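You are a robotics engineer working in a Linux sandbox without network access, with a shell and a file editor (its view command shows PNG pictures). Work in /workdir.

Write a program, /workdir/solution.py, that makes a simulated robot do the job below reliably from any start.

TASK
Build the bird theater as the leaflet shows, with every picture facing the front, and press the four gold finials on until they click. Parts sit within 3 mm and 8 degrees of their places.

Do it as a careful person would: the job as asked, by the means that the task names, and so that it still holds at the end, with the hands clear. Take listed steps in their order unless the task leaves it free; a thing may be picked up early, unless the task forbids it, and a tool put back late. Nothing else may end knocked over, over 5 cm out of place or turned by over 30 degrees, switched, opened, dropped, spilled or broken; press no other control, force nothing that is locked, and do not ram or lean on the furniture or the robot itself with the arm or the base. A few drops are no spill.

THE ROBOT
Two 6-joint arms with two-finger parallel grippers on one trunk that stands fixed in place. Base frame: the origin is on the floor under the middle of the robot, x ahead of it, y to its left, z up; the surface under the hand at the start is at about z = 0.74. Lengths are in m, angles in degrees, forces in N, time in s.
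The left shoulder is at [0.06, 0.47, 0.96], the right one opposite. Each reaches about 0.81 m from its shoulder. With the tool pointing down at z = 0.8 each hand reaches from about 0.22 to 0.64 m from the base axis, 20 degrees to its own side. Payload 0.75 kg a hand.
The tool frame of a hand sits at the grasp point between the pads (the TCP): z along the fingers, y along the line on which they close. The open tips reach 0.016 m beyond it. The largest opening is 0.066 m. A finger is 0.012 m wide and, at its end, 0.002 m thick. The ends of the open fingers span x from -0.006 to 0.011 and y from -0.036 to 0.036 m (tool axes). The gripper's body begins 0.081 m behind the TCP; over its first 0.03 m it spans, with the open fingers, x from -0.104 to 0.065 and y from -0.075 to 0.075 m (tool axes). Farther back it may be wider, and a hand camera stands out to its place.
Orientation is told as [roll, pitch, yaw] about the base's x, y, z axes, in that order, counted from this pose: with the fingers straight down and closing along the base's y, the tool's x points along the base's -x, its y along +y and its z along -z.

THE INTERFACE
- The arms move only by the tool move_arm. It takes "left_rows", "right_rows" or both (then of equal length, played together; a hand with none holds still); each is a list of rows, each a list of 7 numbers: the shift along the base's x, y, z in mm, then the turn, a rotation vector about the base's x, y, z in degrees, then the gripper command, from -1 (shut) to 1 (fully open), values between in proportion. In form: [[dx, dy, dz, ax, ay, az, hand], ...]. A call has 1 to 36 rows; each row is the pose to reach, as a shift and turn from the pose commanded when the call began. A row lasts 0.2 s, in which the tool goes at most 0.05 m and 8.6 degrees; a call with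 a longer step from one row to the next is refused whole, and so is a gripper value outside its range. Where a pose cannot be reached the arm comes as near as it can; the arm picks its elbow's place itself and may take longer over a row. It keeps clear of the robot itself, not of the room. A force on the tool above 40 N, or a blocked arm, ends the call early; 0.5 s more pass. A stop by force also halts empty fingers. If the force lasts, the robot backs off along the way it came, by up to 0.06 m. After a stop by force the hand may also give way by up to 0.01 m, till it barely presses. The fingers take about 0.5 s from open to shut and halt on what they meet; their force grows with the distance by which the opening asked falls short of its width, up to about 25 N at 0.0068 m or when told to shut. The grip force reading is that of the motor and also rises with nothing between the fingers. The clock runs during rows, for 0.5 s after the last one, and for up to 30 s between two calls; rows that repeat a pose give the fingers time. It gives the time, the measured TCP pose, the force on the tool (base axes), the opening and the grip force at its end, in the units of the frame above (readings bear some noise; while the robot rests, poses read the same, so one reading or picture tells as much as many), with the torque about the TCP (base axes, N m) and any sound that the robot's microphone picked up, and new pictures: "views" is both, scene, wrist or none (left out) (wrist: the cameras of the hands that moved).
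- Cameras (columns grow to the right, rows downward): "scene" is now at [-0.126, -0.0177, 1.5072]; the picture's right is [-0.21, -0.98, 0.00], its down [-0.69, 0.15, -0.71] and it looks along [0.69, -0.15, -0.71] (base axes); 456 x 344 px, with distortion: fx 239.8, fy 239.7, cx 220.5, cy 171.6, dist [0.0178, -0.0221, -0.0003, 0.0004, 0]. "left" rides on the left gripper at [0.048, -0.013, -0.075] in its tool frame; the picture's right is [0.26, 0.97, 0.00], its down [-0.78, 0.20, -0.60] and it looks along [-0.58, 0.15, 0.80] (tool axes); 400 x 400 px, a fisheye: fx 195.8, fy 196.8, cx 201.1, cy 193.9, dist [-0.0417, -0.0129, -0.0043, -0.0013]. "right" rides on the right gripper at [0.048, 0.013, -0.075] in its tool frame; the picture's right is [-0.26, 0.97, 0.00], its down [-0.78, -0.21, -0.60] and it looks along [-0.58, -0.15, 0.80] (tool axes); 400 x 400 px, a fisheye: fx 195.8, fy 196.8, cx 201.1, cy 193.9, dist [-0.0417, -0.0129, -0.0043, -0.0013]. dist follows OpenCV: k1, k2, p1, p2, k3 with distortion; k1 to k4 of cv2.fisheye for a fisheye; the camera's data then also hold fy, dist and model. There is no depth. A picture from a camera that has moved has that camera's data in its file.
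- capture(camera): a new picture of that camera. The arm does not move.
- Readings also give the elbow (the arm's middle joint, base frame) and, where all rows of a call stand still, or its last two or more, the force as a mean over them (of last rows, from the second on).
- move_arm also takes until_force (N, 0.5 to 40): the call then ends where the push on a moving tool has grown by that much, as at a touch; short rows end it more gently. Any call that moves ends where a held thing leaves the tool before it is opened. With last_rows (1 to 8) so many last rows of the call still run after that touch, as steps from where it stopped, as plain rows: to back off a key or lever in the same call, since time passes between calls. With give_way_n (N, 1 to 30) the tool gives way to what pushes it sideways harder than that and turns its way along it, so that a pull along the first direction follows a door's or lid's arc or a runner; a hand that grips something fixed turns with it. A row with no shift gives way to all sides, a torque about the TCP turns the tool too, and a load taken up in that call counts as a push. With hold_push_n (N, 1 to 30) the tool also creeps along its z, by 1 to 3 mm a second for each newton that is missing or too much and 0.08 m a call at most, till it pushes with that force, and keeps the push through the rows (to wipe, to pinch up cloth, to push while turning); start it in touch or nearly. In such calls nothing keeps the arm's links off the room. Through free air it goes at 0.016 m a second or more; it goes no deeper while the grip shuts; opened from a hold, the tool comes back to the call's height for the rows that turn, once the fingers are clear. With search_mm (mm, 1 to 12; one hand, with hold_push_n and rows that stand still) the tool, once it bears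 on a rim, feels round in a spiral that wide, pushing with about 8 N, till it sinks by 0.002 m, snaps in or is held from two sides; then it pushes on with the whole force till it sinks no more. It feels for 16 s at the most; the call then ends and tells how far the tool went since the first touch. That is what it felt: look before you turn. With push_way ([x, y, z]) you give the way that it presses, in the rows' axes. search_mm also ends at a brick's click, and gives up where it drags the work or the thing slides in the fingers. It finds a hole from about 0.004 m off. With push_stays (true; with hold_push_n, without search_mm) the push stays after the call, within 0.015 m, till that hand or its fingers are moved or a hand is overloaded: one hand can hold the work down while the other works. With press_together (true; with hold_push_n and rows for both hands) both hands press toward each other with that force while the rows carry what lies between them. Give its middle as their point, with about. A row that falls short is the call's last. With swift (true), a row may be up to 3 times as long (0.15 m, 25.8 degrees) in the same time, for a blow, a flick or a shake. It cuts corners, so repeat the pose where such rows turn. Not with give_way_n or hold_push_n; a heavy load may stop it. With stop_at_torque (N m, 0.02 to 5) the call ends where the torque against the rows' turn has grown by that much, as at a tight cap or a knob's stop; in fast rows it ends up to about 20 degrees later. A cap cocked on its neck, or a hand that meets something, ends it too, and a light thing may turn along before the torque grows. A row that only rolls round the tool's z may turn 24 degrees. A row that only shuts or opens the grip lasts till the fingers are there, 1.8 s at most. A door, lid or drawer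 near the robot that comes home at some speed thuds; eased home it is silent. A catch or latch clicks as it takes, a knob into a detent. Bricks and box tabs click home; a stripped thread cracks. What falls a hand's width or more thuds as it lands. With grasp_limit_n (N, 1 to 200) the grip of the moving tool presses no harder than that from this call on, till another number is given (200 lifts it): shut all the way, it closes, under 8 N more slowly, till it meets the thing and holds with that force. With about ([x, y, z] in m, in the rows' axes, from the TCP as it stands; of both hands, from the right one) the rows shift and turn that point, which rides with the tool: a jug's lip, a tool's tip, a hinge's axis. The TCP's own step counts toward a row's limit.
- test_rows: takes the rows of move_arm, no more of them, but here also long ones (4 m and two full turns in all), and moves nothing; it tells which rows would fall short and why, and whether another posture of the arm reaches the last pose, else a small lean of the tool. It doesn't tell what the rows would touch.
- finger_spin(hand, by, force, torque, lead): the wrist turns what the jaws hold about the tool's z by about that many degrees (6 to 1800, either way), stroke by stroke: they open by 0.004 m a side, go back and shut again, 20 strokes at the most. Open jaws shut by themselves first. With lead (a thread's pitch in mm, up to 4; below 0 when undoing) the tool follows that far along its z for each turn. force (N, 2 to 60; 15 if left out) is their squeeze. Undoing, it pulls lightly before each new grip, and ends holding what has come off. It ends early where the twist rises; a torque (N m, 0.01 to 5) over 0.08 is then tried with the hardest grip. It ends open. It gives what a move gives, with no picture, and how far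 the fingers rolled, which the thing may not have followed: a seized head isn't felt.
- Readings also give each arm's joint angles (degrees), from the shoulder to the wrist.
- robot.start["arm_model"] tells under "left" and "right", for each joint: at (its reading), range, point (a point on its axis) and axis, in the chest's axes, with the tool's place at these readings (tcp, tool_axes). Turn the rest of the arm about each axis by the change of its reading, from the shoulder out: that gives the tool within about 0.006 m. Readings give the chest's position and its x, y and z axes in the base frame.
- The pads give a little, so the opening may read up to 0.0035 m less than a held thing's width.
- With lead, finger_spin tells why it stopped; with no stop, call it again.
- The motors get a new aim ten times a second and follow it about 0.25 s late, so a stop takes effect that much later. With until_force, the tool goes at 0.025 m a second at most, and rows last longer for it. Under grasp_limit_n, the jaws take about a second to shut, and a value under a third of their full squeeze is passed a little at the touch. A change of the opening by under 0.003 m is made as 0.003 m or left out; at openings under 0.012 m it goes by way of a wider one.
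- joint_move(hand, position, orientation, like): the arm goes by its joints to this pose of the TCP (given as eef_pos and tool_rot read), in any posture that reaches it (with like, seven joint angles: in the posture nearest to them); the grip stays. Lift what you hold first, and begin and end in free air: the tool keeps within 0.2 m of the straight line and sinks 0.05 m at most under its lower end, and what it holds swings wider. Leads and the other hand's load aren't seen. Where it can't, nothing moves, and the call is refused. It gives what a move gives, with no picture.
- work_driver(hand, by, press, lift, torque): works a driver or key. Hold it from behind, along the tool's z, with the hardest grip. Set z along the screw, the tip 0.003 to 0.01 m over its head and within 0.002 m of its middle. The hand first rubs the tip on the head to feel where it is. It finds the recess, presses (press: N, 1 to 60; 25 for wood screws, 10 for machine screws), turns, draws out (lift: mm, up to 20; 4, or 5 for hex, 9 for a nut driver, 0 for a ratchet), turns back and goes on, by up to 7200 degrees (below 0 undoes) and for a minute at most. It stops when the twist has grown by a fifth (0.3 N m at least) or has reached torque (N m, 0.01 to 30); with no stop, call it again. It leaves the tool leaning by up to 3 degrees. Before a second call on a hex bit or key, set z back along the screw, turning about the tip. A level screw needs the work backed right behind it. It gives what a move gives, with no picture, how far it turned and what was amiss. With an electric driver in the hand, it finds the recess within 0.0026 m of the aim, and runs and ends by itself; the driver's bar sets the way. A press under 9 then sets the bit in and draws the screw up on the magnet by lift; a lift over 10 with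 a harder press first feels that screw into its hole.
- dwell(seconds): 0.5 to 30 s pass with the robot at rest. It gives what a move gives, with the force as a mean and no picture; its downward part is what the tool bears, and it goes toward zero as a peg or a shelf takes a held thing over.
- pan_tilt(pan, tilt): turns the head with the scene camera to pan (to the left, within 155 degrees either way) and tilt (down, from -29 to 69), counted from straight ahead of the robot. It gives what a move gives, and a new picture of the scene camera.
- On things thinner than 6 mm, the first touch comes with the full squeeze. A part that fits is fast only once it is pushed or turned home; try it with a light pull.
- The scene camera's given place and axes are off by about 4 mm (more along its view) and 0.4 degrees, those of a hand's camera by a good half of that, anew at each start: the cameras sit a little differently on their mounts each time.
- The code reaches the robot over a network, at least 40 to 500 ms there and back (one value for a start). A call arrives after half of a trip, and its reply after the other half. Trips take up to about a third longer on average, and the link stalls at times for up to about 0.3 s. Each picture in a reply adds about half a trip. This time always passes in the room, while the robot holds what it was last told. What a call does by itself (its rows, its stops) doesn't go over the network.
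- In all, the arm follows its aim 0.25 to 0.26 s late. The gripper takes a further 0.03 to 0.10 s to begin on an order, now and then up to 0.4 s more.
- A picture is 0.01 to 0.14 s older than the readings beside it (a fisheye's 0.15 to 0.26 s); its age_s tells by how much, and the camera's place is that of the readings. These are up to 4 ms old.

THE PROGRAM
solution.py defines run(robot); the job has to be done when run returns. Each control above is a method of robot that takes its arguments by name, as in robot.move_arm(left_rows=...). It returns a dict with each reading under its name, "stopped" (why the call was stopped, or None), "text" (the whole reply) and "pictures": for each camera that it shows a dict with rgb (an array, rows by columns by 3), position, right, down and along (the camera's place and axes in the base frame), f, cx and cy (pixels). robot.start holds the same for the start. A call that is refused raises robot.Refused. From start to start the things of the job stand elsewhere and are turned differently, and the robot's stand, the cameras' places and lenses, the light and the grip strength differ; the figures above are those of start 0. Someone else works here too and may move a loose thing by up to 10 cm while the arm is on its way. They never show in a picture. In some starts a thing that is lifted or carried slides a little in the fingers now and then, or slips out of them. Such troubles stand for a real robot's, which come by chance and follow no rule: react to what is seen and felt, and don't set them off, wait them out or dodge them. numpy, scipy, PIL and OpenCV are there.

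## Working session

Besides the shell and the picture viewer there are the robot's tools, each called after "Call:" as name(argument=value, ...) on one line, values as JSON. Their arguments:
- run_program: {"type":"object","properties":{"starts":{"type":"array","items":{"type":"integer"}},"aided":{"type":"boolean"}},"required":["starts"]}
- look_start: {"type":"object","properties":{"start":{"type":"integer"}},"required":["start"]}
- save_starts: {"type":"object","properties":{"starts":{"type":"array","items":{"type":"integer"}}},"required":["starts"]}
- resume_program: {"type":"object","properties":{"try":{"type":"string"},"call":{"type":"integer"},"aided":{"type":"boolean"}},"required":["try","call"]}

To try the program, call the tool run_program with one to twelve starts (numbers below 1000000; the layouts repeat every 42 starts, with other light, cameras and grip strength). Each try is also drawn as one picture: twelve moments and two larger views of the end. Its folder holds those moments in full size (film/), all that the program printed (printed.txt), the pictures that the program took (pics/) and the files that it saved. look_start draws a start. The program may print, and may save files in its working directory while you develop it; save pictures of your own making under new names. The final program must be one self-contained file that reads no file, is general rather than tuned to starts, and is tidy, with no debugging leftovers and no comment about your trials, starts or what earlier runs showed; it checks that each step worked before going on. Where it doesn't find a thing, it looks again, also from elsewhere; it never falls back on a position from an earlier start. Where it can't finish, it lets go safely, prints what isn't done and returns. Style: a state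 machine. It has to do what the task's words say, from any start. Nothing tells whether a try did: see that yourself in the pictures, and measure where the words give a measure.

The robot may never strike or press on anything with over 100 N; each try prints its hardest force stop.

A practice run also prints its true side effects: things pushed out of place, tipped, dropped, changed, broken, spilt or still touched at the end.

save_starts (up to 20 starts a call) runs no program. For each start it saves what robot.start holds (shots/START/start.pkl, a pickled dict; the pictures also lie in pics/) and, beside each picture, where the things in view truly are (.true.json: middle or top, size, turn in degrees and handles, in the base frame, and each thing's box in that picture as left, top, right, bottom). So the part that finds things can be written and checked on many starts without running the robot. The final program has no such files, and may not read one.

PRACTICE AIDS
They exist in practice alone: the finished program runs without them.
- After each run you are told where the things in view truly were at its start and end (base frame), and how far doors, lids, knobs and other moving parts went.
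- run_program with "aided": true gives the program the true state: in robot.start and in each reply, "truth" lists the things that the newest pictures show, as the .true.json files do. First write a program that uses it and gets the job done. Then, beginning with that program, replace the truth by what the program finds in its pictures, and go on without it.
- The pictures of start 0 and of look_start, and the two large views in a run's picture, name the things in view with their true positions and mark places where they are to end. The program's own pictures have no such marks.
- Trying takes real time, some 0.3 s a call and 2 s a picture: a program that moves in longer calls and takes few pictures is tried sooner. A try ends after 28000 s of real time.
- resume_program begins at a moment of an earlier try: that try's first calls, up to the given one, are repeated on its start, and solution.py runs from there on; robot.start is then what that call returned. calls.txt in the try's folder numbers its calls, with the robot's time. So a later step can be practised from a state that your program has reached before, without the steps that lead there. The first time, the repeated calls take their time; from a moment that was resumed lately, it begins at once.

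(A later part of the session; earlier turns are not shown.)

```bash
cd /workdir/dev/src; cat 10_geometry.py 20_drawing.py
```

```text
"""Builds the bird theater.

Every picture is compared with a drawing of the kit. One Kalman filter turns the offsets between
drawn and seen edges into the poses of the parts and into the errors of the arms and cameras. A
state machine works through the leaflet on top of that. Lengths are in mm.
"""
import itertools
from collections import namedtuple

import cv2
import numpy as np
from scipy.spatial import ConvexHull
from scipy.spatial.transform import Rotation

# ---------------------------------------------------------------------------------------------
# Poses: 4 x 4 matrices. A twist is a shift followed by a rotation vector.
# ---------------------------------------------------------------------------------------------
X, Y, Z = np.eye(3)
DEG = np.pi / 180


def pose(rotation=np.eye(3), place=(0, 0, 0)):
    T = np.eye(4)
    T[:3, :3], T[:3, 3] = rotation, place
    return T


def shift(x=0.0, y=0.0, z=0.0):
    return pose(place=(x, y, z))


def turn(axis, degrees):
    return pose(cv2.Rodrigues(np.asarray(axis, float) * degrees * DEG)[0])


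def inv(T):
    return pose(T[:3, :3].T, -T[:3, :3].T @ T[:3, 3])


def apply(T, points):
    return np.asarray(points) @ T[:3, :3].T + T[:3, 3]


def exp(twist):
    return pose(cv2.Rodrigues(np.array(twist[3:], float))[0], twist[:3])


def log(T):
    return np.r_[T[:3, 3], Rotation.from_matrix(T[:3, :3]).as_rotvec()]


def adjoint(T):
    A = np.zeros((6, 6))
    A[:3, :3] = A[3:, 3:] = T[:3, :3]
    A[:3, 3:] = np.cross(T[:3, 3], T[:3, :3].T).T
    return A


def difference(start, end):
    """The shift and the turn, both in the outer frame's axes, that lead from one pose to another."""
    return np.r_[end[:3, 3] - start[:3, 3], log(end @ inv(start))[3:]]


def displaced(T, change):
    return pose(exp(change)[:3, :3] @ T[:3, :3], T[:3, 3] + change[:3])


def heading(T):
    return np.arctan2(T[1, 0], T[0, 0]) / DEG


def spread(mm, degrees):
    """Standard deviations of a pose; each argument is one number or one for each axis."""
    return np.r_[np.ones(3) * mm, np.ones(3) * degrees * DEG]


norm = np.linalg.norm

# ---------------------------------------------------------------------------------------------
# Arm kinematics, counted from the shoulder
# ---------------------------------------------------------------------------------------------
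SHOULDER = {'left': shift(60, 470, 960), 'right': shift(60, -470, 960)}
JOINT_SIGNS = {'left': np.array([-1, 1, 1, -1, 1, -1]), 'right': np.ones(6)}
JOINT_RANGE = np.array([[-170, -100, 5, -170, -100, -170], [170, 68, 172, 170, 122, 170]]) * DEG
UPPER_ARM, FOREARM, WRIST_TO_TCP = np.array([59.5, 0, 300]), 300, 199.7
LINKS = [(Z, shift()), (Y, shift()), (Y, shift(*UPPER_ARM) @ turn(Y, -90)),
         (X, shift(FOREARM)), (Y, shift()), (X, shift())]
FLANGE = shift(WRIST_TO_TCP) @ turn(Y, 90)
MASSES = {1: (0.8, UPPER_ARM / 2), 2: (0.75, X * FOREARM / 2), 5: (0.9, X * 80)}


def forward(q):
    """The tool's pose, the twist of each joint and the weight's torque on it (N m)."""
    T, twists, load = np.eye(4), np.zeros((6, 6)), np.zeros(6)
    for j, (axis, link) in enumerate(LINKS):
        T = T @ link @ turn(axis, q[j] / DEG)
        w = T[:3, :3] @ axis
        twists[:, j] = np.r_[np.cross(T[:3, 3], w), w]
        if j in MASSES:
            mass, middle = MASSES[j]
            rise = twists[2] + np.cross(twists[3:].T, apply(T, middle))[:, 2]
            load -= mass * 9.81e-3 * rise
    return T @ FLANGE, twists, load


def inverse(T, near):
    """The joint angles nearest to the given ones that reach a pose, or None."""
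    flange = T @ inv(FLANGE)
    x, y, z = flange[:3, 3]
    upper, crank = norm(UPPER_ARM), np.arctan2(UPPER_ARM[0], UPPER_ARM[2])
    cosine = (x * x + y * y + z * z - upper ** 2 - FOREARM ** 2) / (2 * upper * FOREARM)
    if abs(cosine) > 1:
        return None
    bend = np.arccos(cosine)
    q1, q3 = np.arctan2(y, x), bend + crank
    q2 = np.arctan2(np.hypot(x, y), z) - np.arctan2(FOREARM * np.sin(bend), upper + FOREARM * cosine) - crank
    M = inv(turn(Z, q1 / DEG) @ turn(Y, (q2 + q3) / DEG - 90)) @ flange
    options = [np.array([q1, q2, q3, np.arctan2(s * M[1, 0], -s * M[2, 0]), s * np.arccos(np.clip(M[0, 0], -1, 1)),
                         np.arctan2(s * M[0, 1], s * M[0, 2])]) for s in (1, -1)]
    return min(options, key=lambda q: np.abs(q - near).sum())


def tool_jacobian(T, twists):
    """How the joints shift the TCP and turn the tool, in the shoulder's axes."""
    return adjoint(shift(*-T[:3, 3])) @ twists


# ---------------------------------------------------------------------------------------------
# Drawing what a camera should see
# ---------------------------------------------------------------------------------------------
class Lens:
    """Projection of one camera, with its pixels' rays sorted into square tiles."""
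    TILE = 8

    def __init__(self, picture):
        self.focal = np.array([picture['f'], picture['fy']])
        self.middle = np.array([picture['cx'], picture['cy']])
        self.dist = np.array(picture['dist'], float)
        self.fisheye = picture['model'] == 'fisheye'
        self.height, self.width = picture['rgb'].shape[:2]
        self.tiles = {fine: self.tiled_rays(fine) for fine in (1, 2)}

    def bulge(self, angle):
        return np.polyval(np.r_[self.dist[::-1], 1], angle * angle)

    def project(self, points):
        if self.fisheye:
            radius = np.maximum(norm(points[..., :2], axis=-1, keepdims=True), 1e-9)
            angle = np.minimum(np.arctan2(radius, points[..., 2:]), 1.4)
            return self.middle + self.focal * points[..., :2] * angle * self.bulge(angle) / radius
        k1, k2, p1, p2, k3 = self.dist
        flat = np.clip(points[..., :2] / np.maximum(points[..., 2:], 1e-3), -1.3, 1.3)
        u = (flat * flat).sum(-1, keepdims=True)
        scale = 1 + u * (k1 + u * (k2 + u * k3)) + 2 * (flat @ [p2, p1])[..., None]
        return self.middle + self.focal * (flat * scale + u * [p2, p1])

    def rays(self, pixels):
        seen = (np.asarray(pixels, float) - self.middle) / self.focal
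        if self.fisheye:
            radius = np.maximum(norm(seen, axis=-1, keepdims=True), 1e-9)
            angle = bent = np.minimum(radius, 1.1)
            for _ in range(8):
                angle = bent / self.bulge(angle)
            return np.concatenate([seen / radius * np.sin(angle), np.cos(angle)], -1)
        rays = np.concatenate([seen, np.ones_like(seen[..., :1])], -1)
        for _ in range(6):
            rays[..., :2] += seen - (self.project(rays) - self.middle) / self.focal
        return rays / norm(rays, axis=-1, keepdims=True)

    def slope(self, points, normals):
        """How far each point's pixel goes along its normal for each part of a twist."""
        pixels = self.project(points)
        moved = np.stack([((self.project(points + 0.01 * axis) - pixels) * normals).sum(1) for axis in (X, Y, Z)], 1)
        return np.hstack([moved, np.cross(points, moved)]) / 0.01

    def tiled_rays(self, fine):
        n, rows, columns = self.TILE * fine, self.height // self.TILE, self.width // self.TILE
        pixels = (np.stack(np.meshgrid(np.arange(columns * n), np.arange(rows * n)), -1) + 0.5) / fine - 0.5
        rays = self.rays(pixels).reshape(rows, n, columns, n, 3).transpose(4, 0, 2, 1, 3).reshape(3, -1, n * n)
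        middles = rays.mean(2)
        return rays.astype(np.float32), (middles / norm(middles, axis=0)).astype(np.float32)

    def untile(self, values, fine):
        n = self.TILE * fine
        return values.reshape(self.height // self.TILE, -1, n, n).transpose(0, 2, 1, 3).reshape(self.height * fine, -1)


class Solid:
    """A coloured convex solid. faces: (normal, colour) pairs; keep: tells which points are not cut away."""

    def __init__(self, corners, colour, faces=(), keep=None):
        hull = ConvexHull(np.asarray(corners, float))
        planes = hull.equations[np.unique(hull.equations.round(4) + 0.0, axis=0, return_index=True)[1]]
        self.corners, self.triangles = hull.points, hull.points[hull.simplices]
        self.normals, self.offsets, self.keep = planes[:, :3], -planes[:, 3], keep
        self.middle, self.half = (self.corners.max(0) + self.corners.min(0)) / 2, np.ptp(self.corners, axis=0) / 2
        self.radius = norm(self.corners - self.middle, axis=1).max()
        self.colours = np.tile(np.array(colour, float), (len(planes), 1))
        for normal, shade in faces:
            self.colours[self.normals @ normal > 0.9] = shade

    def distance(self, points):
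        return (points @ self.normals.T - self.offsets).max(-1)

    def surface(self, pitch):
        """Points about a pitch apart on the solid's faces."""
        points = []
        for triangle in self.triangles:
            n = int(norm(triangle - np.roll(triangle, 1, 0), axis=1).max() / pitch) + 1
            points.append(np.array([(i, j, n - i - j) for i in range(n + 1) for j in range(n + 1 - i)]) @ triangle / n)
        points = np.vstack(points)
        return points[np.unique(np.floor(points / pitch), axis=0, return_index=True)[1]]


def box(xs, ys, zs, colour, top=None, **more):
    more.setdefault('faces', [] if top is None else [(Z, top)])
    return Solid(list(itertools.product(xs, ys, zs)), colour, **more)


def lathe(x, y, profile, colour, sides=12, **more):
    """A solid turned about an upright axis; profile: (radius, height) pairs."""
    grow = 2 / (1 + np.cos(np.pi / sides))
    return Solid([(x + grow * r * np.cos(a), y + grow * r * np.sin(a), z)
                  for r, z in profile for a in np.arange(sides) * 2 * np.pi / sides], colour, **more)


def cast(rays, normals, room):
    """For rays from the origin at the solid normals . x <= room: nearness, the same per front face, and hits."""
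    nearness = (normals / room[:, None]).astype(np.float32) @ rays
    fronts = nearness[room < 0]
    entry = fronts.min(0)
    return entry, fronts, entry > nearness[room >= 0].max(0, initial=0)


def draw(lens, camera, things, fine=1):
    """Colour, inverse distance and index of the thing at each pixel. things: (solids, pose) pairs."""
    rays, middles = lens.tiles[fine]
    nearest, face = np.zeros(rays.shape[1:], np.float32), np.zeros(rays.shape[1:], np.int32)
    colours, owners = [np.array([TABLE])], [-1]
    tile_angle, per_tile = 0.92 * lens.TILE / lens.focal[0], rays.shape[2]
    for index, (solids, T) in enumerate(things):
        to_camera, eye = camera[:3, :3].T @ T[:3, :3], apply(inv(T), camera[:3, 3])
        for solid in solids:
            room, normals = solid.offsets - solid.normals @ eye + 1e-6, solid.normals @ to_camera.T
            wider = room + tile_angle * (norm(solid.middle - eye) + solid.radius)
            if room.min() > -6:
                continue
            tiles = np.flatnonzero(cast(middles, normals, wider)[2]) if wider.min() < 0 else np.arange(len(nearest))
            if not len(tiles):
                continue
            some = rays[:, tiles].reshape(3, -1)
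            entry, fronts, hit = cast(some, normals, room)
            hit = np.flatnonzero(hit & (entry > nearest[tiles].ravel()))
            if solid.keep:
                hit = hit[solid.keep((some[:, hit] / entry[hit]).T @ to_camera + eye)]
            at = tiles[hit // per_tile], hit % per_tile
            nearest[at], face[at] = entry[hit], len(owners) + fronts[:, hit].argmin(0)
            upward = solid.normals[room < 0] @ T[2, :3]
            colours.append(solid.colours[room < 0] * (0.72 + 0.28 * upward[:, None]))
            owners += [index] * len(upward)
    face = lens.untile(face, fine)
    rgb = cv2.resize(np.vstack(colours).astype(np.float32)[face], (lens.width, lens.height), interpolation=cv2.INTER_AREA)
    return rgb, lens.untile(nearest, fine)[::fine, ::fine], np.array(owners)[face[::fine, ::fine]]


# ---------------------------------------------------------------------------------------------
# Matching a drawing's edges with a picture
# ---------------------------------------------------------------------------------------------
OPPONENT = np.array([[1 / 3, 1 / 3, 1 / 3], [0.9, -0.9, 0], [0.45, 0.45, -0.9]], np.float32)


def sample(image, pixels, mode=cv2.INTER_LINEAR):
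    flat = pixels.reshape(len(pixels), -1, 2).astype(np.float32)
    values = cv2.remap(image.astype(np.float32), flat[..., 0], flat[..., 1], mode, borderMode=cv2.BORDER_REPLICATE)
    return values.reshape(pixels.shape[:-1] + image.shape[2:])


def along(pixels, normals, steps):
    return pixels[:, None] + np.asarray(steps)[:, None] * normals[:, None]


def summit(before, here, after):
    """Where the parabola through three values has its top, counted from the middle one."""
    return np.clip(0.5 * (before - after) / np.minimum(before - 2 * here + after, -1e-6), -0.5, 0.5)


def free_of_robot(rgb):
    """The pixels that show neither the black robot nor the dark rim of a fisheye picture."""
    soft = cv2.GaussianBlur(rgb, (0, 0), 1.2)
    dark = ((soft.max(2) < 52) & (np.ptp(soft, axis=2) < 12)).astype(np.uint8)
    _, labels, stats, _ = cv2.connectedComponentsWithStats(cv2.morphologyEx(dark, cv2.MORPH_OPEN, np.ones((5, 5))))
    large = (labels > 0) & (stats[labels, cv2.CC_STAT_AREA] > 1200)
    return cv2.dilate(large.astype(np.uint8), np.ones((3, 3))) == 0


def balanced(rgb, drawn, usable):
    """The picture with the drawing's brightness and colour cast."""
    if usable.sum() < 200:
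        return rgb
    return (rgb / np.median((rgb[usable][::7] + 1) / (drawn[usable][::7] + 1), axis=0)).astype(np.float32)


def find_edges(image, usable):
    """Pixels and normals of evenly spaced points on the straight edges of a drawing."""
    gx, gy = cv2.Sobel(image, -1, 1, 0) / 8, cv2.Sobel(image, -1, 0, 1) / 8
    xx, yy, xy = [cv2.GaussianBlur(t.sum(2), (0, 0), 0.8) for t in (gx * gx, gy * gy, gx * gy)]
    strength = np.sqrt((gx * gx + gy * gy).sum(2))
    v, u = np.nonzero((strength > 3.5) & (np.hypot(xx - yy, 2 * xy) > 0.75 * (xx + yy)) & usable)
    angle = 0.5 * np.arctan2(2 * xy[v, u], (xx - yy)[v, u])
    pixels, normals = np.stack([u, v], 1).astype(float), np.stack([np.cos(angle), np.sin(angle)], 1)
    if not 0 < len(pixels) < 32000:
        return pixels[:0], normals[:0]
    before, here, after = sample(strength, along(pixels, normals, (-1, 0, 1))).T
    ridge = np.flatnonzero((here >= before) & (here > after))
    ridge = ridge[np.unique(v[ridge] // 3 * 1000 + u[ridge] // 3, return_index=True)[1]]
    return (pixels + normals * summit(before, here, after)[:, None])[ridge], normals[ridge]


class Edges:
    """Edge points of a drawing, each with the shifts along its normal at which the picture looks alike."""

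    def __init__(self, lens, rgb, usable, drawing, reach, blur):
        drawn, nearness, owners = drawing
        usable = cv2.erode(usable.astype(np.uint8), np.ones((5, 5))) > 0
        wanted = cv2.GaussianBlur(drawn @ OPPONENT.T, (0, 0), np.hypot(blur, 1))
        seen = cv2.GaussianBlur(balanced(rgb, drawn, usable & (owners >= 0)) @ OPPONENT.T, (0, 0), blur)
        self.pixels, self.normals = pixels, normals = find_edges(wanted, usable)
        if not len(pixels):
            return
        sides, each = along(pixels, normals, (-1.2, 1.2)), np.arange(len(pixels))
        near = sample(nearness, sides, cv2.INTER_NEAREST)
        self.owners = sample(owners, sides, cv2.INTER_NEAREST)[each, near.argmax(1)].astype(int)
        self.points = lens.rays(pixels) / np.maximum(near.max(1), 3e-4)[:, None]

        def profile(image, length):
            line = along(pixels, normals, np.arange(-length - 0.5, length + 1))
            aside = normals[:, None, ::-1] * [1.2, -1.2]
            return np.diff(sum(sample(image, line + k * aside) for k in (-1, 0, 1)), axis=1) / 3

        half = max(3, round(2.2 * np.hypot(blur, 1)))
        window = np.sqrt(np.hanning(2 * half + 5)[2:-2])
        a = profile(wanted, half) * window[:, None]
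        b = np.lib.stride_tricks.sliding_window_view(profile(seen, half + reach), 2 * half + 1, axis=1) * window
        ab, aa, bb = np.einsum('ntc,ndct->nd', a, b), (a * a).sum((1, 2))[:, None], (b * b).sum((2, 3)) + 6
        alike = np.clip(ab / np.sqrt(aa * bb), 0, 1) ** 4 * 2 * np.sqrt(aa * bb) / (aa + bb)
        response, steps = ab / bb ** 0.25, np.arange(1 - reach, reach)
        before, here, after = response[:, :-2], response[:, 1:-1], response[:, 2:]
        peaks = (here >= before) & (here > after) & (sample(usable, along(pixels, normals, steps)) > 0.9)
        self.shifts, self.alike = steps + summit(before, here, after), alike[:, 1:-1] * peaks
        self.contrast = np.minimum(np.sqrt(aa[:, 0]) / 25, 1)

    def choose(self, expected, width):
        """For each point the likeliest shift near the expected one, and the trust in it."""
        weights = self.alike * np.exp(-0.5 * ((self.shifts - expected[:, None]) / width[:, None]) ** 2)
        best = np.arange(len(weights)), weights.argmax(1)
        return self.shifts[best], weights[best] / (weights.sum(1) + 0.15)
```

```bash
cd /workdir/dev/src; cat 30_kit.py 40_belief.py
```

```text
# ---------------------------------------------------------------------------------------------
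# The kit. The board's frame lies on its top under the middle of the floor; a part's frame lies
# in the middle of its underside, turned as in the finished theater.
# ---------------------------------------------------------------------------------------------
TABLE, TAN, WALNUT = (165, 170, 168), (190, 165, 128), (165, 122, 95)
BOARD_TOP = 750
CORNERS = [(1, 1), (-1, 1), (1, -1), (-1, -1)]
SEAT, FLOOR_TOP, WALL_TOP, ROOF_TOP, POST_TOP = 4, 14, 100, 104, 115
POST_X, POST_Y = 55, 67
FINIAL_RADIUS, FINIAL_LENGTH = 8.25, 22
RACK = (-110, -195)
RACK_SLOTS = [(-110, -135), (-110, -195), (-110, -255)]
STANDS = [(95, 165), (35, 300), (-10, 165), (-90, 300), (-115, 165)]
SLOTS = {'robin': (10.5, -12), 'flower': (-10.5, 26), 'fern': (-31.5, -30)}
GROOVES = {'sky card': 42, 'green card': 21, 'yellow card': 0, 'brown card': -21, 'red card': -42}
WALLS = {'wall 1': shift(0, -POST_Y, FLOOR_TOP), 'wall 2': shift(0, POST_Y, FLOOR_TOP) @ turn(Z, 180)}
FINIALS = ['finial 1', 'finial 2', 'finial 3', 'finial 4']
CARD_BACK = (240, 205, 145)


def both(half, middle=0.0):
    return middle - half, middle + half


def board_solids():
    solids = [box(both(150), both(370), (-10, 0), (140, 110, 70), TAN),
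              box(both(13, RACK[0]), both(85, RACK[1]), (0, 14), (170, 135, 75), (250, 215, 155)),
              box((-145, -125), both(52), (-1, 0.02), (255, 245, 180))]
    solids += [box(both(2, x), both(8.6, y), (13, 14.02), (70, 50, 20)) for x, y in RACK_SLOTS]
    for x, y in STANDS:
        solids += [box(both(9, x), both(30, y), (0, 20), (150, 120, 65), (235, 205, 155)),
                   box(both(11.7, x), both(30, y), (0, SEAT), (150, 120, 65), (200, 175, 130))]
    for a, b in CORNERS:
        solids += [box((a * x, a * 76.5), (b * y, b * 90.5), (0, 6), (90, 55, 40), (140, 105, 88))
                   for x, y in ((68.5, 58.5), (44.5, 82.5))]
    return solids


def floor_solids():
    solids = [box(both(68), both(82), (0, FLOOR_TOP), (90, 55, 40), WALNUT),
              box((-68.02, -67), both(35), (3, 12), (130, 120, 85))]
    solids += [lathe(a * POST_X, b * POST_Y, [(3, FLOOR_TOP), (3, POST_TOP - 4), (1, POST_TOP)], (235, 190, 120))
               for a, b in CORNERS]
    for (x, y), colour in zip(SLOTS.values(), [(255, 150, 75), (180, 135, 225), (135, 185, 90)]):
        solids.append(box(both(2, x), both(8.6, y), (FLOOR_TOP - 1, FLOOR_TOP + 0.02), (30, 18, 12)))
        solids += [lathe(x, dot, [(3.65, FLOOR_TOP - 1), (3.65, FLOOR_TOP + 0.05)], colour) for dot in both(13.5, y)]
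    return solids


def wall_solids():
    pine = dict(colour=(205, 165, 100), faces=[(Z, (255, 238, 185))])
    solids = [box(both(63), (-7, 4), (0, 86), **pine), box(both(44), (-7.02, -6), (10, 76), (215, 205, 155))]
    for left in np.arange(-63, 63, 21):
        solids.append(Solid([(x, y, z) for z, gap in ((0, 1.5), (79, 1.5), (86, 3.6)) for y in (4, 9)
                             for x in (left + gap * (left > -63), left + 21 - gap * (left < 42))], **pine))
    solids += [box(both(1.5, x), (4, 8), (0, 79), (50, 32, 12)) for x in GROOVES.values()]
    return solids + [lathe(x, 0, [(3.55, 85), (3.55, 86.02)], (60, 42, 18)) for x in both(POST_X)]


def card_solids(colour, window=None):
    def frame(points):
        return (np.abs((points[:, 1:] - (0, 43)) / window) ** 2.6).sum(1) > 1

    rim = np.minimum(np.array(colour) * 1.3 + 20, 255)
    return [box(both(1), both(62), (0, 85), colour, faces=[(X, CARD_BACK), (Z, rim)], keep=window and frame)]


def oval(y, z, half_width, half_height):
    return [(y + half_width * np.cos(a), z + half_height * np.sin(a)) for a in np.arange(16) * np.pi / 8]


def cutout_solids(rim, stem_colour, stem_top, *figure):
    foot = [(stem_colour, itertools.product(both(8), (0, 12))), (stem_colour, itertools.product(both(5), (12, stem_top)))]
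    return [Solid([(x, y, z) for y, z in outline for x in both(1.5)], rim, [(X, CARD_BACK), (-X, colour)])
            for colour, outline in foot + list(figure)]


def roof_solids():
    return [box(both(66), both(80), (0, 4), (30, 60, 65), (80, 138, 138)),
            box(both(44), both(54), (1, 4.02), (250, 246, 220)),
            box(both(8.5), both(22), (4, 22), (110, 70, 45), (150, 105, 80))
            ] + [lathe(a * POST_X, b * POST_Y, [(3.8, 1), (3.8, 4.02)], (100, 85, 65)) for a, b in CORNERS]


def finial_solids():
    dome = [(FINIAL_RADIUS * np.cos(a), 14 + 8 * np.sin(a)) for a in np.array([0, 11, 23, 36, 52, 76]) * DEG]
    return [lathe(0, 0, [(FINIAL_RADIUS, 0)] + dome, (225, 175, 62), sides=24),
            lathe(0, 0, [(3.5, -0.02), (3.5, 1)], (70, 45, 10), sides=8)]


SOLIDS = {
    'board': board_solids(), 'floor': floor_solids(), 'roof': roof_solids(),
    'sky card': card_solids((165, 188, 200)) + [box((-1.02, 0), both(61.9), (0.1, 25), (90, 115, 58))],
    'green card': card_solids((72, 112, 50), (34, 23)),
    'yellow card': card_solids((195, 150, 38), (40, 26)), 'brown card': card_solids((118, 71, 35), (46.5, 27.5)),
    'red card': card_solids((122, 38, 32), (49.5, 31)),
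    'robin': cutout_solids((130, 85, 50), (85, 50, 25), 37, ((130, 65, 30), oval(-8, 56, 6.3, 6.3)),
                           ((110, 60, 30), [(14, 34), (15, 36), (7, 50), (-2, 55), (-12, 48), (-8, 39)])),
    'flower': cutout_solids((100, 130, 72), (40, 60, 25), 28, ((105, 72, 118), oval(0, 38.3, 13.8, 13.8))),
    'fern': cutout_solids((75, 110, 60), (40, 60, 25), 20, ((78, 103, 40), oval(0, 33, 10, 16))),
    **dict.fromkeys(WALLS, wall_solids()), **dict.fromkeys(FINIALS, finial_solids())}

# The hand, in its tool frame. A finger's y counts from its pad.
BLACK = (20, 20, 20)
FINGERTIP = np.array([3.5, 0, 16.5])
FINGER_OUTLINE = np.array([[14.34, 13.3, -10], [8.92, 0.58, 17.95], [-0.87, 0.11, 16.73], [-15.66, 4.14, -25]])
FINGER_SECTIONS = [((-1, 9), (0, 1.5), 16.7), ((-10.5, 14.4), (2.5, 13.4), -10), ((-18, 19), (4, 21), -30),
                   ((-28, 29), (4, 27), -50), ((-24, 24), (4, 27), -81)]
FINGER = {s: [Solid([(x, s * y, z) for xs, ys, z in pair for x in xs for y in ys], BLACK)
              for pair in zip(FINGER_SECTIONS, FINGER_SECTIONS[1:])] for s in (1, -1)}
PALM = [box(both(28), both(76), (-110, -81), BLACK), box((-104, -28), both(32), (-140, -84), BLACK),
        box(both(34), both(34), (-230, -110), BLACK)]
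CAMERA_HOUSING = box((43, 65), both(24), (-95, -71), BLACK)
FINGER_POINTS = np.vstack([solid.surface(4) for solid in FINGER[1]])
PALM_POINTS = np.vstack([solid.surface(6) for solid in PALM + [CAMERA_HOUSING]])


# ---------------------------------------------------------------------------------------------
# What the robot believes about itself and the things
# ---------------------------------------------------------------------------------------------
class Unknown:
    """A vector or a pose that the filter estimates."""

    def __init__(self, belief, value, sigma):
        size = len(belief.cov)
        self.belief, self.span = belief, slice(size, size + 6)
        belief.cov = np.pad(belief.cov, (0, 6))
        belief.unknowns.append(self)
        self.reset(value, sigma)

    def reset(self, value, sigma):
        self.value = np.array(value, float)
        self.belief.cov[self.span] = self.belief.cov[:, self.span] = 0
        self.loosen(sigma)

    def loosen(self, sigma, frame=np.eye(4)):
        """Adds doubt; for a pose it may be given in another frame that rides on it."""
        root = adjoint(frame) * sigma
        self.belief.cov[self.span, self.span] += root @ root.T

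    def fade(self, keep, sigma):
        """Forgets a part of what is known about a vector that wanders about zero."""
        self.value *= keep
        self.belief.cov[self.span] *= keep
        self.belief.cov[:, self.span] *= keep
        self.loosen(sigma * np.sqrt(1 - keep ** 2))

    def nudge(self, step):
        self.value = self.value + step[self.span] if self.value.ndim == 1 else self.value @ exp(step[self.span])


class Body:
    """A rigid thing whose pose is estimated relative to what carries it (None: the room)."""

    def __init__(self, belief, name, carrier, local, sigma):
        self.belief, self.name, self.carrier, self.lost = belief, name, carrier, False
        self.local = Unknown(belief, local, sigma)

    def place(self, carrier, local, sigma):
        self.carrier, self.lost = carrier, False
        self.local.reset(local, sigma)

    def locate(self):
        """The pose, and its twist for each entry of the filter's state."""
        T, slopes = self.carrier.locate() if self.carrier else (np.eye(4), np.zeros((6, len(self.belief.cov))))
        T = T @ self.local.value
        slopes[:, self.local.span] += adjoint(T)
        return T, slopes

    @property
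    def pose(self):
        return (self.carrier.pose if self.carrier else np.eye(4)) @ self.local.value


class Belief:
    """A Kalman filter that is fed with the edges in pictures."""
    STAGES = [(24, 2.0, 1), (14, 1.5, 1), (7, 1.0, 1), (4, 0.6, 2)]     # reach, blur, fineness of the drawing
    MODEL_ERROR = np.diag(spread(0.1, 0.08) ** 2)

    def __init__(self):
        self.cov, self.unknowns = np.zeros((0, 0)), []

    def nudge(self, step):
        for unknown in self.unknowns:
            unknown.nudge(step)

    def measure(self, slopes, misses, sigma):
        """An ordinary Kalman update, which gives little weight to a wild measurement."""
        crossed = self.cov @ slopes.T
        weights = np.linalg.inv(slopes @ crossed + np.diag(np.square(sigma)))
        gain = crossed @ weights / max(1, misses @ weights @ misses / (10 * len(misses)))
        self.cov = self.cov - gain @ crossed.T
        self.cov = (self.cov + self.cov.T) / 2
        self.nudge(gain @ misses)

    def edges(self, lens, rgb, usable, camera, bodies, hands, stage):
        """The bodies' edge points, the slopes of their pixels by each body's twist, and those by the state."""
        reach, blur, fine = stage
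        eye, eye_slopes = camera.locate()
        located = [body.locate() for body in bodies]
        things = [(SOLIDS[body.name], T) for body, (T, _) in zip(bodies, located)]
        drawing = draw(lens, eye, things + hands, fine)
        edges = Edges(lens, rgb, usable & (drawing[2] < len(bodies)), drawing, reach, blur)
        if not len(edges.pixels):
            return None
        edges.contrast *= (edges.owners >= 0) & (edges.owners < len(bodies))
        edges.owners = np.clip(edges.owners, 0, len(bodies) - 1)
        to_camera = np.array([adjoint(inv(eye) @ T) for T, _ in located])
        by_twist = np.einsum('ni,nij->nj', lens.slope(edges.points, edges.normals), to_camera[edges.owners])
        return edges, by_twist, np.array([adjoint(inv(T)) @ (slopes - eye_slopes) for T, slopes in located])

    def observe(self, lens, rgb, camera, bodies, hands):
        """Fits the state to a picture. Gives for each body how much of its edges showed and the share that fitted."""
        usable, known, moved = free_of_robot(rgb), np.linalg.inv(self.cov), np.zeros(len(self.cov))
        index, report, information = 2, {body.name: (0, 0) for body in bodies}, known
        first = True
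        while index < len(self.STAGES):
            found = self.edges(lens, rgb, usable, camera, bodies, hands, self.STAGES[index])
            if found is None:
                break
            edges, by_twist, by_state = found
            member = (edges.owners == np.arange(len(bodies))[:, None]) * edges.contrast
            twist_cov = (by_state @ self.cov @ by_state.transpose(0, 2, 1))[edges.owners]
            doubt = np.sqrt(np.einsum('ni,nij,nj->n', by_twist, twist_cov, by_twist))
            if first:
                first = False
                worst = (member @ doubt / (member.sum(1) + 5)).max()
                if worst > 2.5:
                    index = 0 if worst > 6 else 1
                    continue
            reach, step = self.STAGES[index][0], np.zeros(len(moved))
            for width in np.geomspace(0.6 * reach, max(0.6, reach / 8), 7):
                expected = (by_twist * (by_state @ step)[edges.owners]).sum(1)
                shifts, trust = edges.choose(expected, np.minimum(width, 3 * doubt + 1))
                share = member @ trust / (member.sum(1) + 1e-6)
                weights = member * trust * np.clip(share[:, None] / 0.15 - 1, 0.02, 1) / (2 * width) ** 2
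                stiffness = np.einsum('bn,ni,nj->bij', weights, by_twist, by_twist, optimize=True)
                soften = np.linalg.inv(np.eye(6) + stiffness @ self.MODEL_ERROR)
                stacked = by_state.reshape(-1, len(moved))
                information = known + stacked.T @ (soften @ stiffness @ by_state).reshape(stacked.shape)
                pull = stacked.T @ (soften @ (weights * shifts @ by_twist)[..., None]).ravel()
                step = np.linalg.solve(information, pull - known @ moved)
            self.nudge(step)
            moved += step
            report = {body.name: pair for body, pair in zip(bodies, zip(member.sum(1), share))}
            index += 1
        self.cov = np.linalg.inv(information)
        self.cov = (self.cov + self.cov.T) / 2
        return report
```

```bash
cd /workdir/dev/src; cat 45_search.py 55_jobs.py
```

```text
# ---------------------------------------------------------------------------------------------
# Searching a picture for a thing whose place is not known
# ---------------------------------------------------------------------------------------------
def flat_poses(xs, ys, yaws, rest=np.eye(4)):
    """All poses on a grid, for a thing that rests in a given way."""
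    poses = np.repeat([turn(Z, yaw) @ rest for yaw in yaws], len(xs) * len(ys), axis=0)
    poses[:, :2, 3] += np.tile(list(itertools.product(xs, ys)), (len(yaws), 1))
    return poses


def skin(solids, count):
    """About so many points on a thing's outside, with their normals, their colours and the area of each."""
    edges = [np.diff(solid.triangles, axis=1) for solid in solids]
    areas = [norm(np.cross(e[:, 0], e[:, 1]), axis=1) / 2 for e in edges]
    random, found, each = np.random.default_rng(0), [], np.concatenate(areas).sum() / count
    for solid, area in zip(solids, areas):
        triangles = solid.triangles[random.choice(len(area), round(area.sum() / each), p=area / area.sum())]
        points = np.einsum('nk,nkc->nc', random.dirichlet(np.ones(3), len(triangles)), triangles)
        faces = (points @ solid.normals.T - solid.offsets).argmax(1)
        outside = np.min([other.distance(points + 0.01 * solid.normals[faces]) for other in solids], axis=0) > 0
        outside &= solid.keep(points) if solid.keep else True
        found.append(np.hstack([points, solid.normals[faces], solid.colours[faces]])[outside])
    return np.hsplit(random.permutation(np.vstack(found)), 3) + [each]


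def moved_points(poses, points):
    return points @ poses[:, :3, :3].transpose(0, 2, 1) + poses[:, None, :3, 3]


def find_board(lens, rgb, eye):
    """The board's pose at which its colours and the table's around it agree best with a picture, and how well."""
    points = np.array(list(itertools.product(range(-186, 190, 12), range(-410, 420, 20), [0.0])))
    on_floor, on_board = [(np.abs(points[:, :2]) < half).all(1) for half in ((68, 82), (150, 370))]
    points[:, 2] = np.where(on_floor, FLOOR_TOP, np.where(on_board, 0, -10))
    colours = np.where(on_floor[:, None], WALNUT, np.where(on_board[:, None], TAN, TABLE))
    weights = (1 + 3.0 * on_floor)[:, None]
    image, free = cv2.GaussianBlur(tones(rgb), (0, 0), 1.5), free_of_robot(rgb)
    best = shift(500, 0, BOARD_TOP)
    for reach, pitch, yaws in ((240, 20, (-10, 0, 10)), (20, 5, (-6, -4, -2, 0, 2, 4, 6))):
        grid = np.arange(-reach, reach + 1, pitch)
        poses, scores = best @ flat_poses(grid, grid, yaws), []
        for some in np.array_split(poses, len(poses) // 200):
            pixels = lens.project(moved_points(inv(eye) @ some, points))
            w = weights * sample(free, pixels)[..., None] + 1e-6
            a, b = [c - (c * w).sum(1, keepdims=True) / w.sum(1, keepdims=True)
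                    for c in (np.clip(sample(image, pixels) - tones(colours.mean(0)), -4, 4), tones(colours)[None])]
            scores.append((w * a * b).sum((1, 2)) / np.sqrt((w * a * a).sum((1, 2)) * (weights * b * b).sum((1, 2))))
        best, score = poses[np.concatenate(scores).argmax()], np.concatenate(scores).max()
    return best, score


def tones(rgb):
    """Colours, counted from the board's, on a scale on which one step is about what light and shade do."""
    tone = np.log((np.asarray(rgb) + 20) / (np.array(TAN) + 20)) @ OPPONENT.T
    chroma = norm(tone[..., 1:], axis=-1, keepdims=True) + 1e-6
    return np.concatenate([tone[..., :1] / 0.22, tone[..., 1:] * np.log1p(chroma / 0.16) / (0.3 * chroma)], -1).astype(np.float32)


def unlike(seen, expected):
    return 1 - np.exp(-((seen - expected) ** 2).sum(-1) / 8)


class View:
    """A picture, with the camera's pose and the hands' solids counted from the board."""

    def __init__(self, lens, rgb, eye, hands):
        self.lens, self.rgb, self.eye, self.hands, self.free = lens, rgb, eye, hands, free_of_robot(rgb)
        self.drawn = self.nearness = self.usable = self.seen = self.plain = self.strange = None

    def expect(self, known):
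        """Finds the pixels that the known things do not account for."""
        things = [(SOLIDS[name], T) for name, T in known.items()]
        self.drawn, self.nearness, owners = draw(self.lens, self.eye, things + self.hands)
        self.usable = self.free & (owners < len(things))
        self.seen = tones(cv2.GaussianBlur(balanced(self.rgb, self.drawn, self.usable & (owners >= 0)), (0, 0), 0.7))
        self.plain = tones(cv2.GaussianBlur(self.drawn, (0, 0), 1.1))
        self.strange = unlike(self.seen, self.plain)

    def skim(self, name, poses, count):
        """For many poses of a part, judged by some points on it: the pixels that it accounts for, and its size."""
        points, normals, colours, area = SKINS[name]
        area *= max(1, len(points) / count)
        points, normals, colours = [values[:count].astype(np.float32) for values in (points, normals, colours)]
        layers, rates = np.dstack([self.seen, self.strange]), []
        for some in np.array_split(poses.astype(np.float32), len(poses) * len(points) // 100000 + 1):
            local = inv(self.eye).astype(np.float32) @ some
            seen = moved_points(local, points)
            far, pixels = norm(seen, axis=2), self.lens.project(seen)
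            size = np.maximum(-((normals @ local[:, :3, :3].transpose(0, 2, 1)) * seen).sum(2), 0) / far ** 3
            size *= sample(self.usable, pixels) * (sample(self.nearness, pixels, cv2.INTER_NEAREST) * (far - 8) < 1)
            size *= (np.abs(pixels / (self.lens.width, self.lens.height) - 0.5) < 0.5).all(2)
            expected, shown = tones(colours * (0.72 + 0.28 * (some[:, 2, :3] @ normals.T))[..., None]), sample(layers, pixels)
            rates.append([(size * (shown[..., 3] - unlike(shown[..., :3], expected))).sum(1), size.sum(1)])
        return np.hstack(rates) * area * self.lens.focal[0] ** 2

    def weigh(self, name, T):
        """By how many pixels a part makes the drawing more like the picture, and by how many it could."""
        rgb, nearness, _ = draw(self.lens, self.eye, [(SOLIDS[name], T)])
        x, y, width, height = cv2.boundingRect(cv2.dilate((nearness > self.nearness).astype(np.uint8), np.ones((13, 13))))
        if not width:
            return 0.0, 0.0
        crop = np.s_[y:y + height, x:x + width]
        drawn = np.where((nearness > self.nearness)[crop][..., None], rgb[crop], self.drawn[crop])
        drawn, plain = [tones(cv2.GaussianBlur(image, (0, 0), 1.1)) for image in (drawn, self.drawn[crop])]
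        gain = unlike(self.seen[crop], plain) - unlike(self.seen[crop], drawn)
        return (gain * self.usable[crop]).sum(), (unlike(drawn, plain) * self.usable[crop]).sum()


Find = namedtuple('Find', 'gain presence pose')     # presence: from -1, surely not there, to 1, surely there
PRESENT = 0.22


class Search:
    """Looks for a part in some views. All poses count from the board."""

    def __init__(self, views, known, name):
        self.views, self.known, self.name = views, known, name
        for view in views:
            view.expect(known)

    def weigh(self, T):
        gain, worth = np.sum([view.weigh(self.name, T) for view in self.views], axis=0)
        return Find(gain, gain / (worth + 10), T)

    def skim(self, poses, count):
        gains, sizes = np.array([view.skim(self.name, poses, count) for view in self.views]).transpose(1, 0, 2)
        weights = 1 / np.sqrt(sizes + 30)
        sizes = (sizes * weights).sum(0)
        return (gains * weights).sum(0) / (sizes + 0.5 * np.median(sizes) + 2)

    def climb(self, T, pitch, angle):
        """The best pose near a given one, for a part that stays flat on what it lies on."""
        for part in (0.6, 0.4, 0.2, 0.1):
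            steps = np.arange(-1, 2) * part
            poses = shift(*T[:3, 3]) @ flat_poses(steps * pitch, steps * pitch, steps * angle) @ pose(T[:3, :3])
            T = poses[self.skim(poses, 300).argmax()]
        return T

    def fit(self, T, sigma, frame):
        """The pose fitted to the edges in the two views that show most of the part."""
        belief = Belief()
        bodies = [Body(belief, name, None, known, spread(0.3, 0.2)) for name, known in self.known.items()]
        part, eye = Body(belief, self.name, None, T, spread(0.1, 0.1)), Body(belief, 'camera', None, np.eye(4), spread(1, 1))
        part.local.loosen(sigma, frame)
        for view in sorted(self.views, key=lambda view: view.weigh(self.name, T)[1])[-2:]:
            eye.place(None, view.eye, spread(0.5, 0.1))
            belief.observe(view.lens, view.rgb, eye, bodies + [part], view.hands)
        return part.pose

    def among(self, poses):
        return max(map(self.weigh, poses), key=lambda find: find.gain)

    def likeliest(self, poses, count):
        poses = poses[np.argsort(-self.skim(poses, 12 if self.name in FINIALS else 30))[:300]]
        return poses[np.argsort(-self.skim(poses, 200))[:count]]

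    def resting(self, rest, turns, xs, ys):
        """The best poses in which the part rests on the board in one way: it and its look-alike."""
        pitch, angle = (7, 30) if self.name in FINIALS else (18, 15)
        poses = flat_poses(np.arange(*xs, pitch), np.arange(*ys, pitch), range(0, turns, angle), rest)
        T = self.among([self.climb(T, pitch, angle) for T in self.likeliest(poses, 5)]).pose
        middle, sigma = T @ level_frame(self.name, T), spread((3, 3, 0), (0, 0, angle / 3 * (turns > 1)))
        twins = [middle @ turn(Z, yaw) @ inv(middle) @ T for yaw in (0, 90 if self.name == 'roof' else 180)[:turns]]
        return [self.fit(twin, sigma, level_frame(self.name, twin)) for twin in twins]

    def on_board(self, xs=both(145), ys=both(365)):
        """The part's pose in a stand or the rack, or else lying free."""
        finds = [self.among(SEATS[self.name])] if self.name in SEATS else []
        if not finds or finds[0].presence < PRESENT:
            finds += [self.among(self.resting(rest, turns, xs, ys)) for rest, turns in RESTS[self.name]]
        return max(finds, key=lambda find: find.gain)

    def in_hand(self, T, tips):
        """The pose of a part that may have slid and turned between the fingertips."""
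        slides = np.array([shift(x, 0, z) @ turn(Y, angle) for x in range(-15, 16, 3) for z in range(-9, 22, 3)
                           for angle in range(-40, 41, 5)])
        poses = [T, *self.likeliest(tips @ slides @ inv(tips) @ T, 3)]
        return self.among([self.fit(P, spread((3, 0.2, 3), (0.5, 4, 0.5)), inv(P) @ tips) for P in poses])


def level_frame(name, T):
    """A frame in a part's middle that has the axes of what the part's pose counts from."""
    return pose(T[:3, :3].T, MIDDLES[name])


def resting(name, turned):
    """The pose of a part that lies on the board, turned so, with its middle over the origin."""
    corners = apply(turned, np.vstack([solid.corners for solid in SOLIDS[name]]))
    return shift(*-apply(turned, MIDDLES[name])[:2], -corners[:, 2].min()) @ turned


SKINS = {name: skin(solids, 900 if name in WALLS else 350) for name, solids in SOLIDS.items() if name != 'board'}
MIDDLES = {name: (points.min(0) + points.max(0)) / 2 for name, (points, *_) in SKINS.items()}
SEATS = {name: [shift(x, y, SEAT) @ turn(Z, yaw) for x, y in seats for yaw in (0, 180)]
         for names, seats in ((GROOVES, STANDS), (SLOTS, RACK_SLOTS)) for name in names}
RESTS = {name: [(resting(name, turned), turns) for turned, turns in rests] for names, rests in (
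    (['roof'], [(np.eye(4), 180)]),
    (WALLS, [(np.eye(4), 180)]),
    ([*GROOVES, *SLOTS], [(turn(Y, 90), 360), (turn(Y, -90), 360)]),
    (FINIALS, [(np.eye(4), 1), (turn(Y, 90), 180)])) for name in names}
# ---------------------------------------------------------------------------------------------
# How each part is held and where it goes
# ---------------------------------------------------------------------------------------------
Grasp = namedtuple('Grasp', 'tool width opening cost')     # tool: the tool's pose in the part's frame
Step = namedtuple('Step', 'name goal entry')               # entry: the height over its goal at which it engages
Plan = namedtuple('Plan', 'cost board arm grasp')
NO_PLAN = Plan(np.inf, None, None, None)


def grasps(point, yaws, tilts, width, opening, depth=0.0, cost=0.0):
    return [Grasp(hand_at(point, yaw, tilt) @ shift(z=depth), width, opening, cost + min(abs(tilt) / 40, 1.2) ** 2)
            for yaw in yaws for tilt in tilts]


GRASPS = {
    'robin': grasps((0, 0, 42), (90, -90), (0, 15, 30), 3, 20),
    'flower': grasps((0, 0, 38), (90, -90), (0, 15, 30), 3, 20),
    'fern': grasps((0, 0, 33), (90, -90), (0, 15, 30), 3, 20),
    'roof': grasps((0, 0, 8), [90], (0, 15, 30), 17, 42) + grasps((0, 0, 8), [0], (0, 15, 30), 44, 64, cost=0.5),
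    **dict.fromkeys(WALLS, grasps((0, 1, 66), (0, 180), (0, 15, -15, 30, -30), 16, 38)),
    **dict.fromkeys(GROOVES, grasps((0, 0, 75.5), (90, -90), (0, 15, 25, 35), 2, 24)),
    **dict.fromkeys(FINIALS, grasps((0, 0, 9), [0], range(-90, 91, 15), 16.5, 30, depth=2.5))}

ALIKE = {**dict.fromkeys(GRASPS, [np.eye(4)]), 'roof': [np.eye(4), turn(Z, 180)],
         **dict.fromkeys(FINIALS, [turn(Z, yaw) for yaw in range(0, 360, 30)])}

LEAFLET = ([Step(name, shift(*SLOTS[name], SEAT), FLOOR_TOP - SEAT) for name in ('flower', 'fern', 'robin')]
           + [Step(name, goal, POST_TOP - FLOOR_TOP) for name, goal in WALLS.items()]
           + [Step(name, shift(x, 0, FLOOR_TOP), WALL_TOP - FLOOR_TOP) for name, x in GROOVES.items()]
           + [Step('roof', shift(z=WALL_TOP), POST_TOP - WALL_TOP)]
           + [Step(name, shift(a * POST_X, b * POST_Y, ROOF_TOP), POST_TOP - ROOF_TOP)
              for name, (a, b) in zip(FINIALS, CORNERS)])
```

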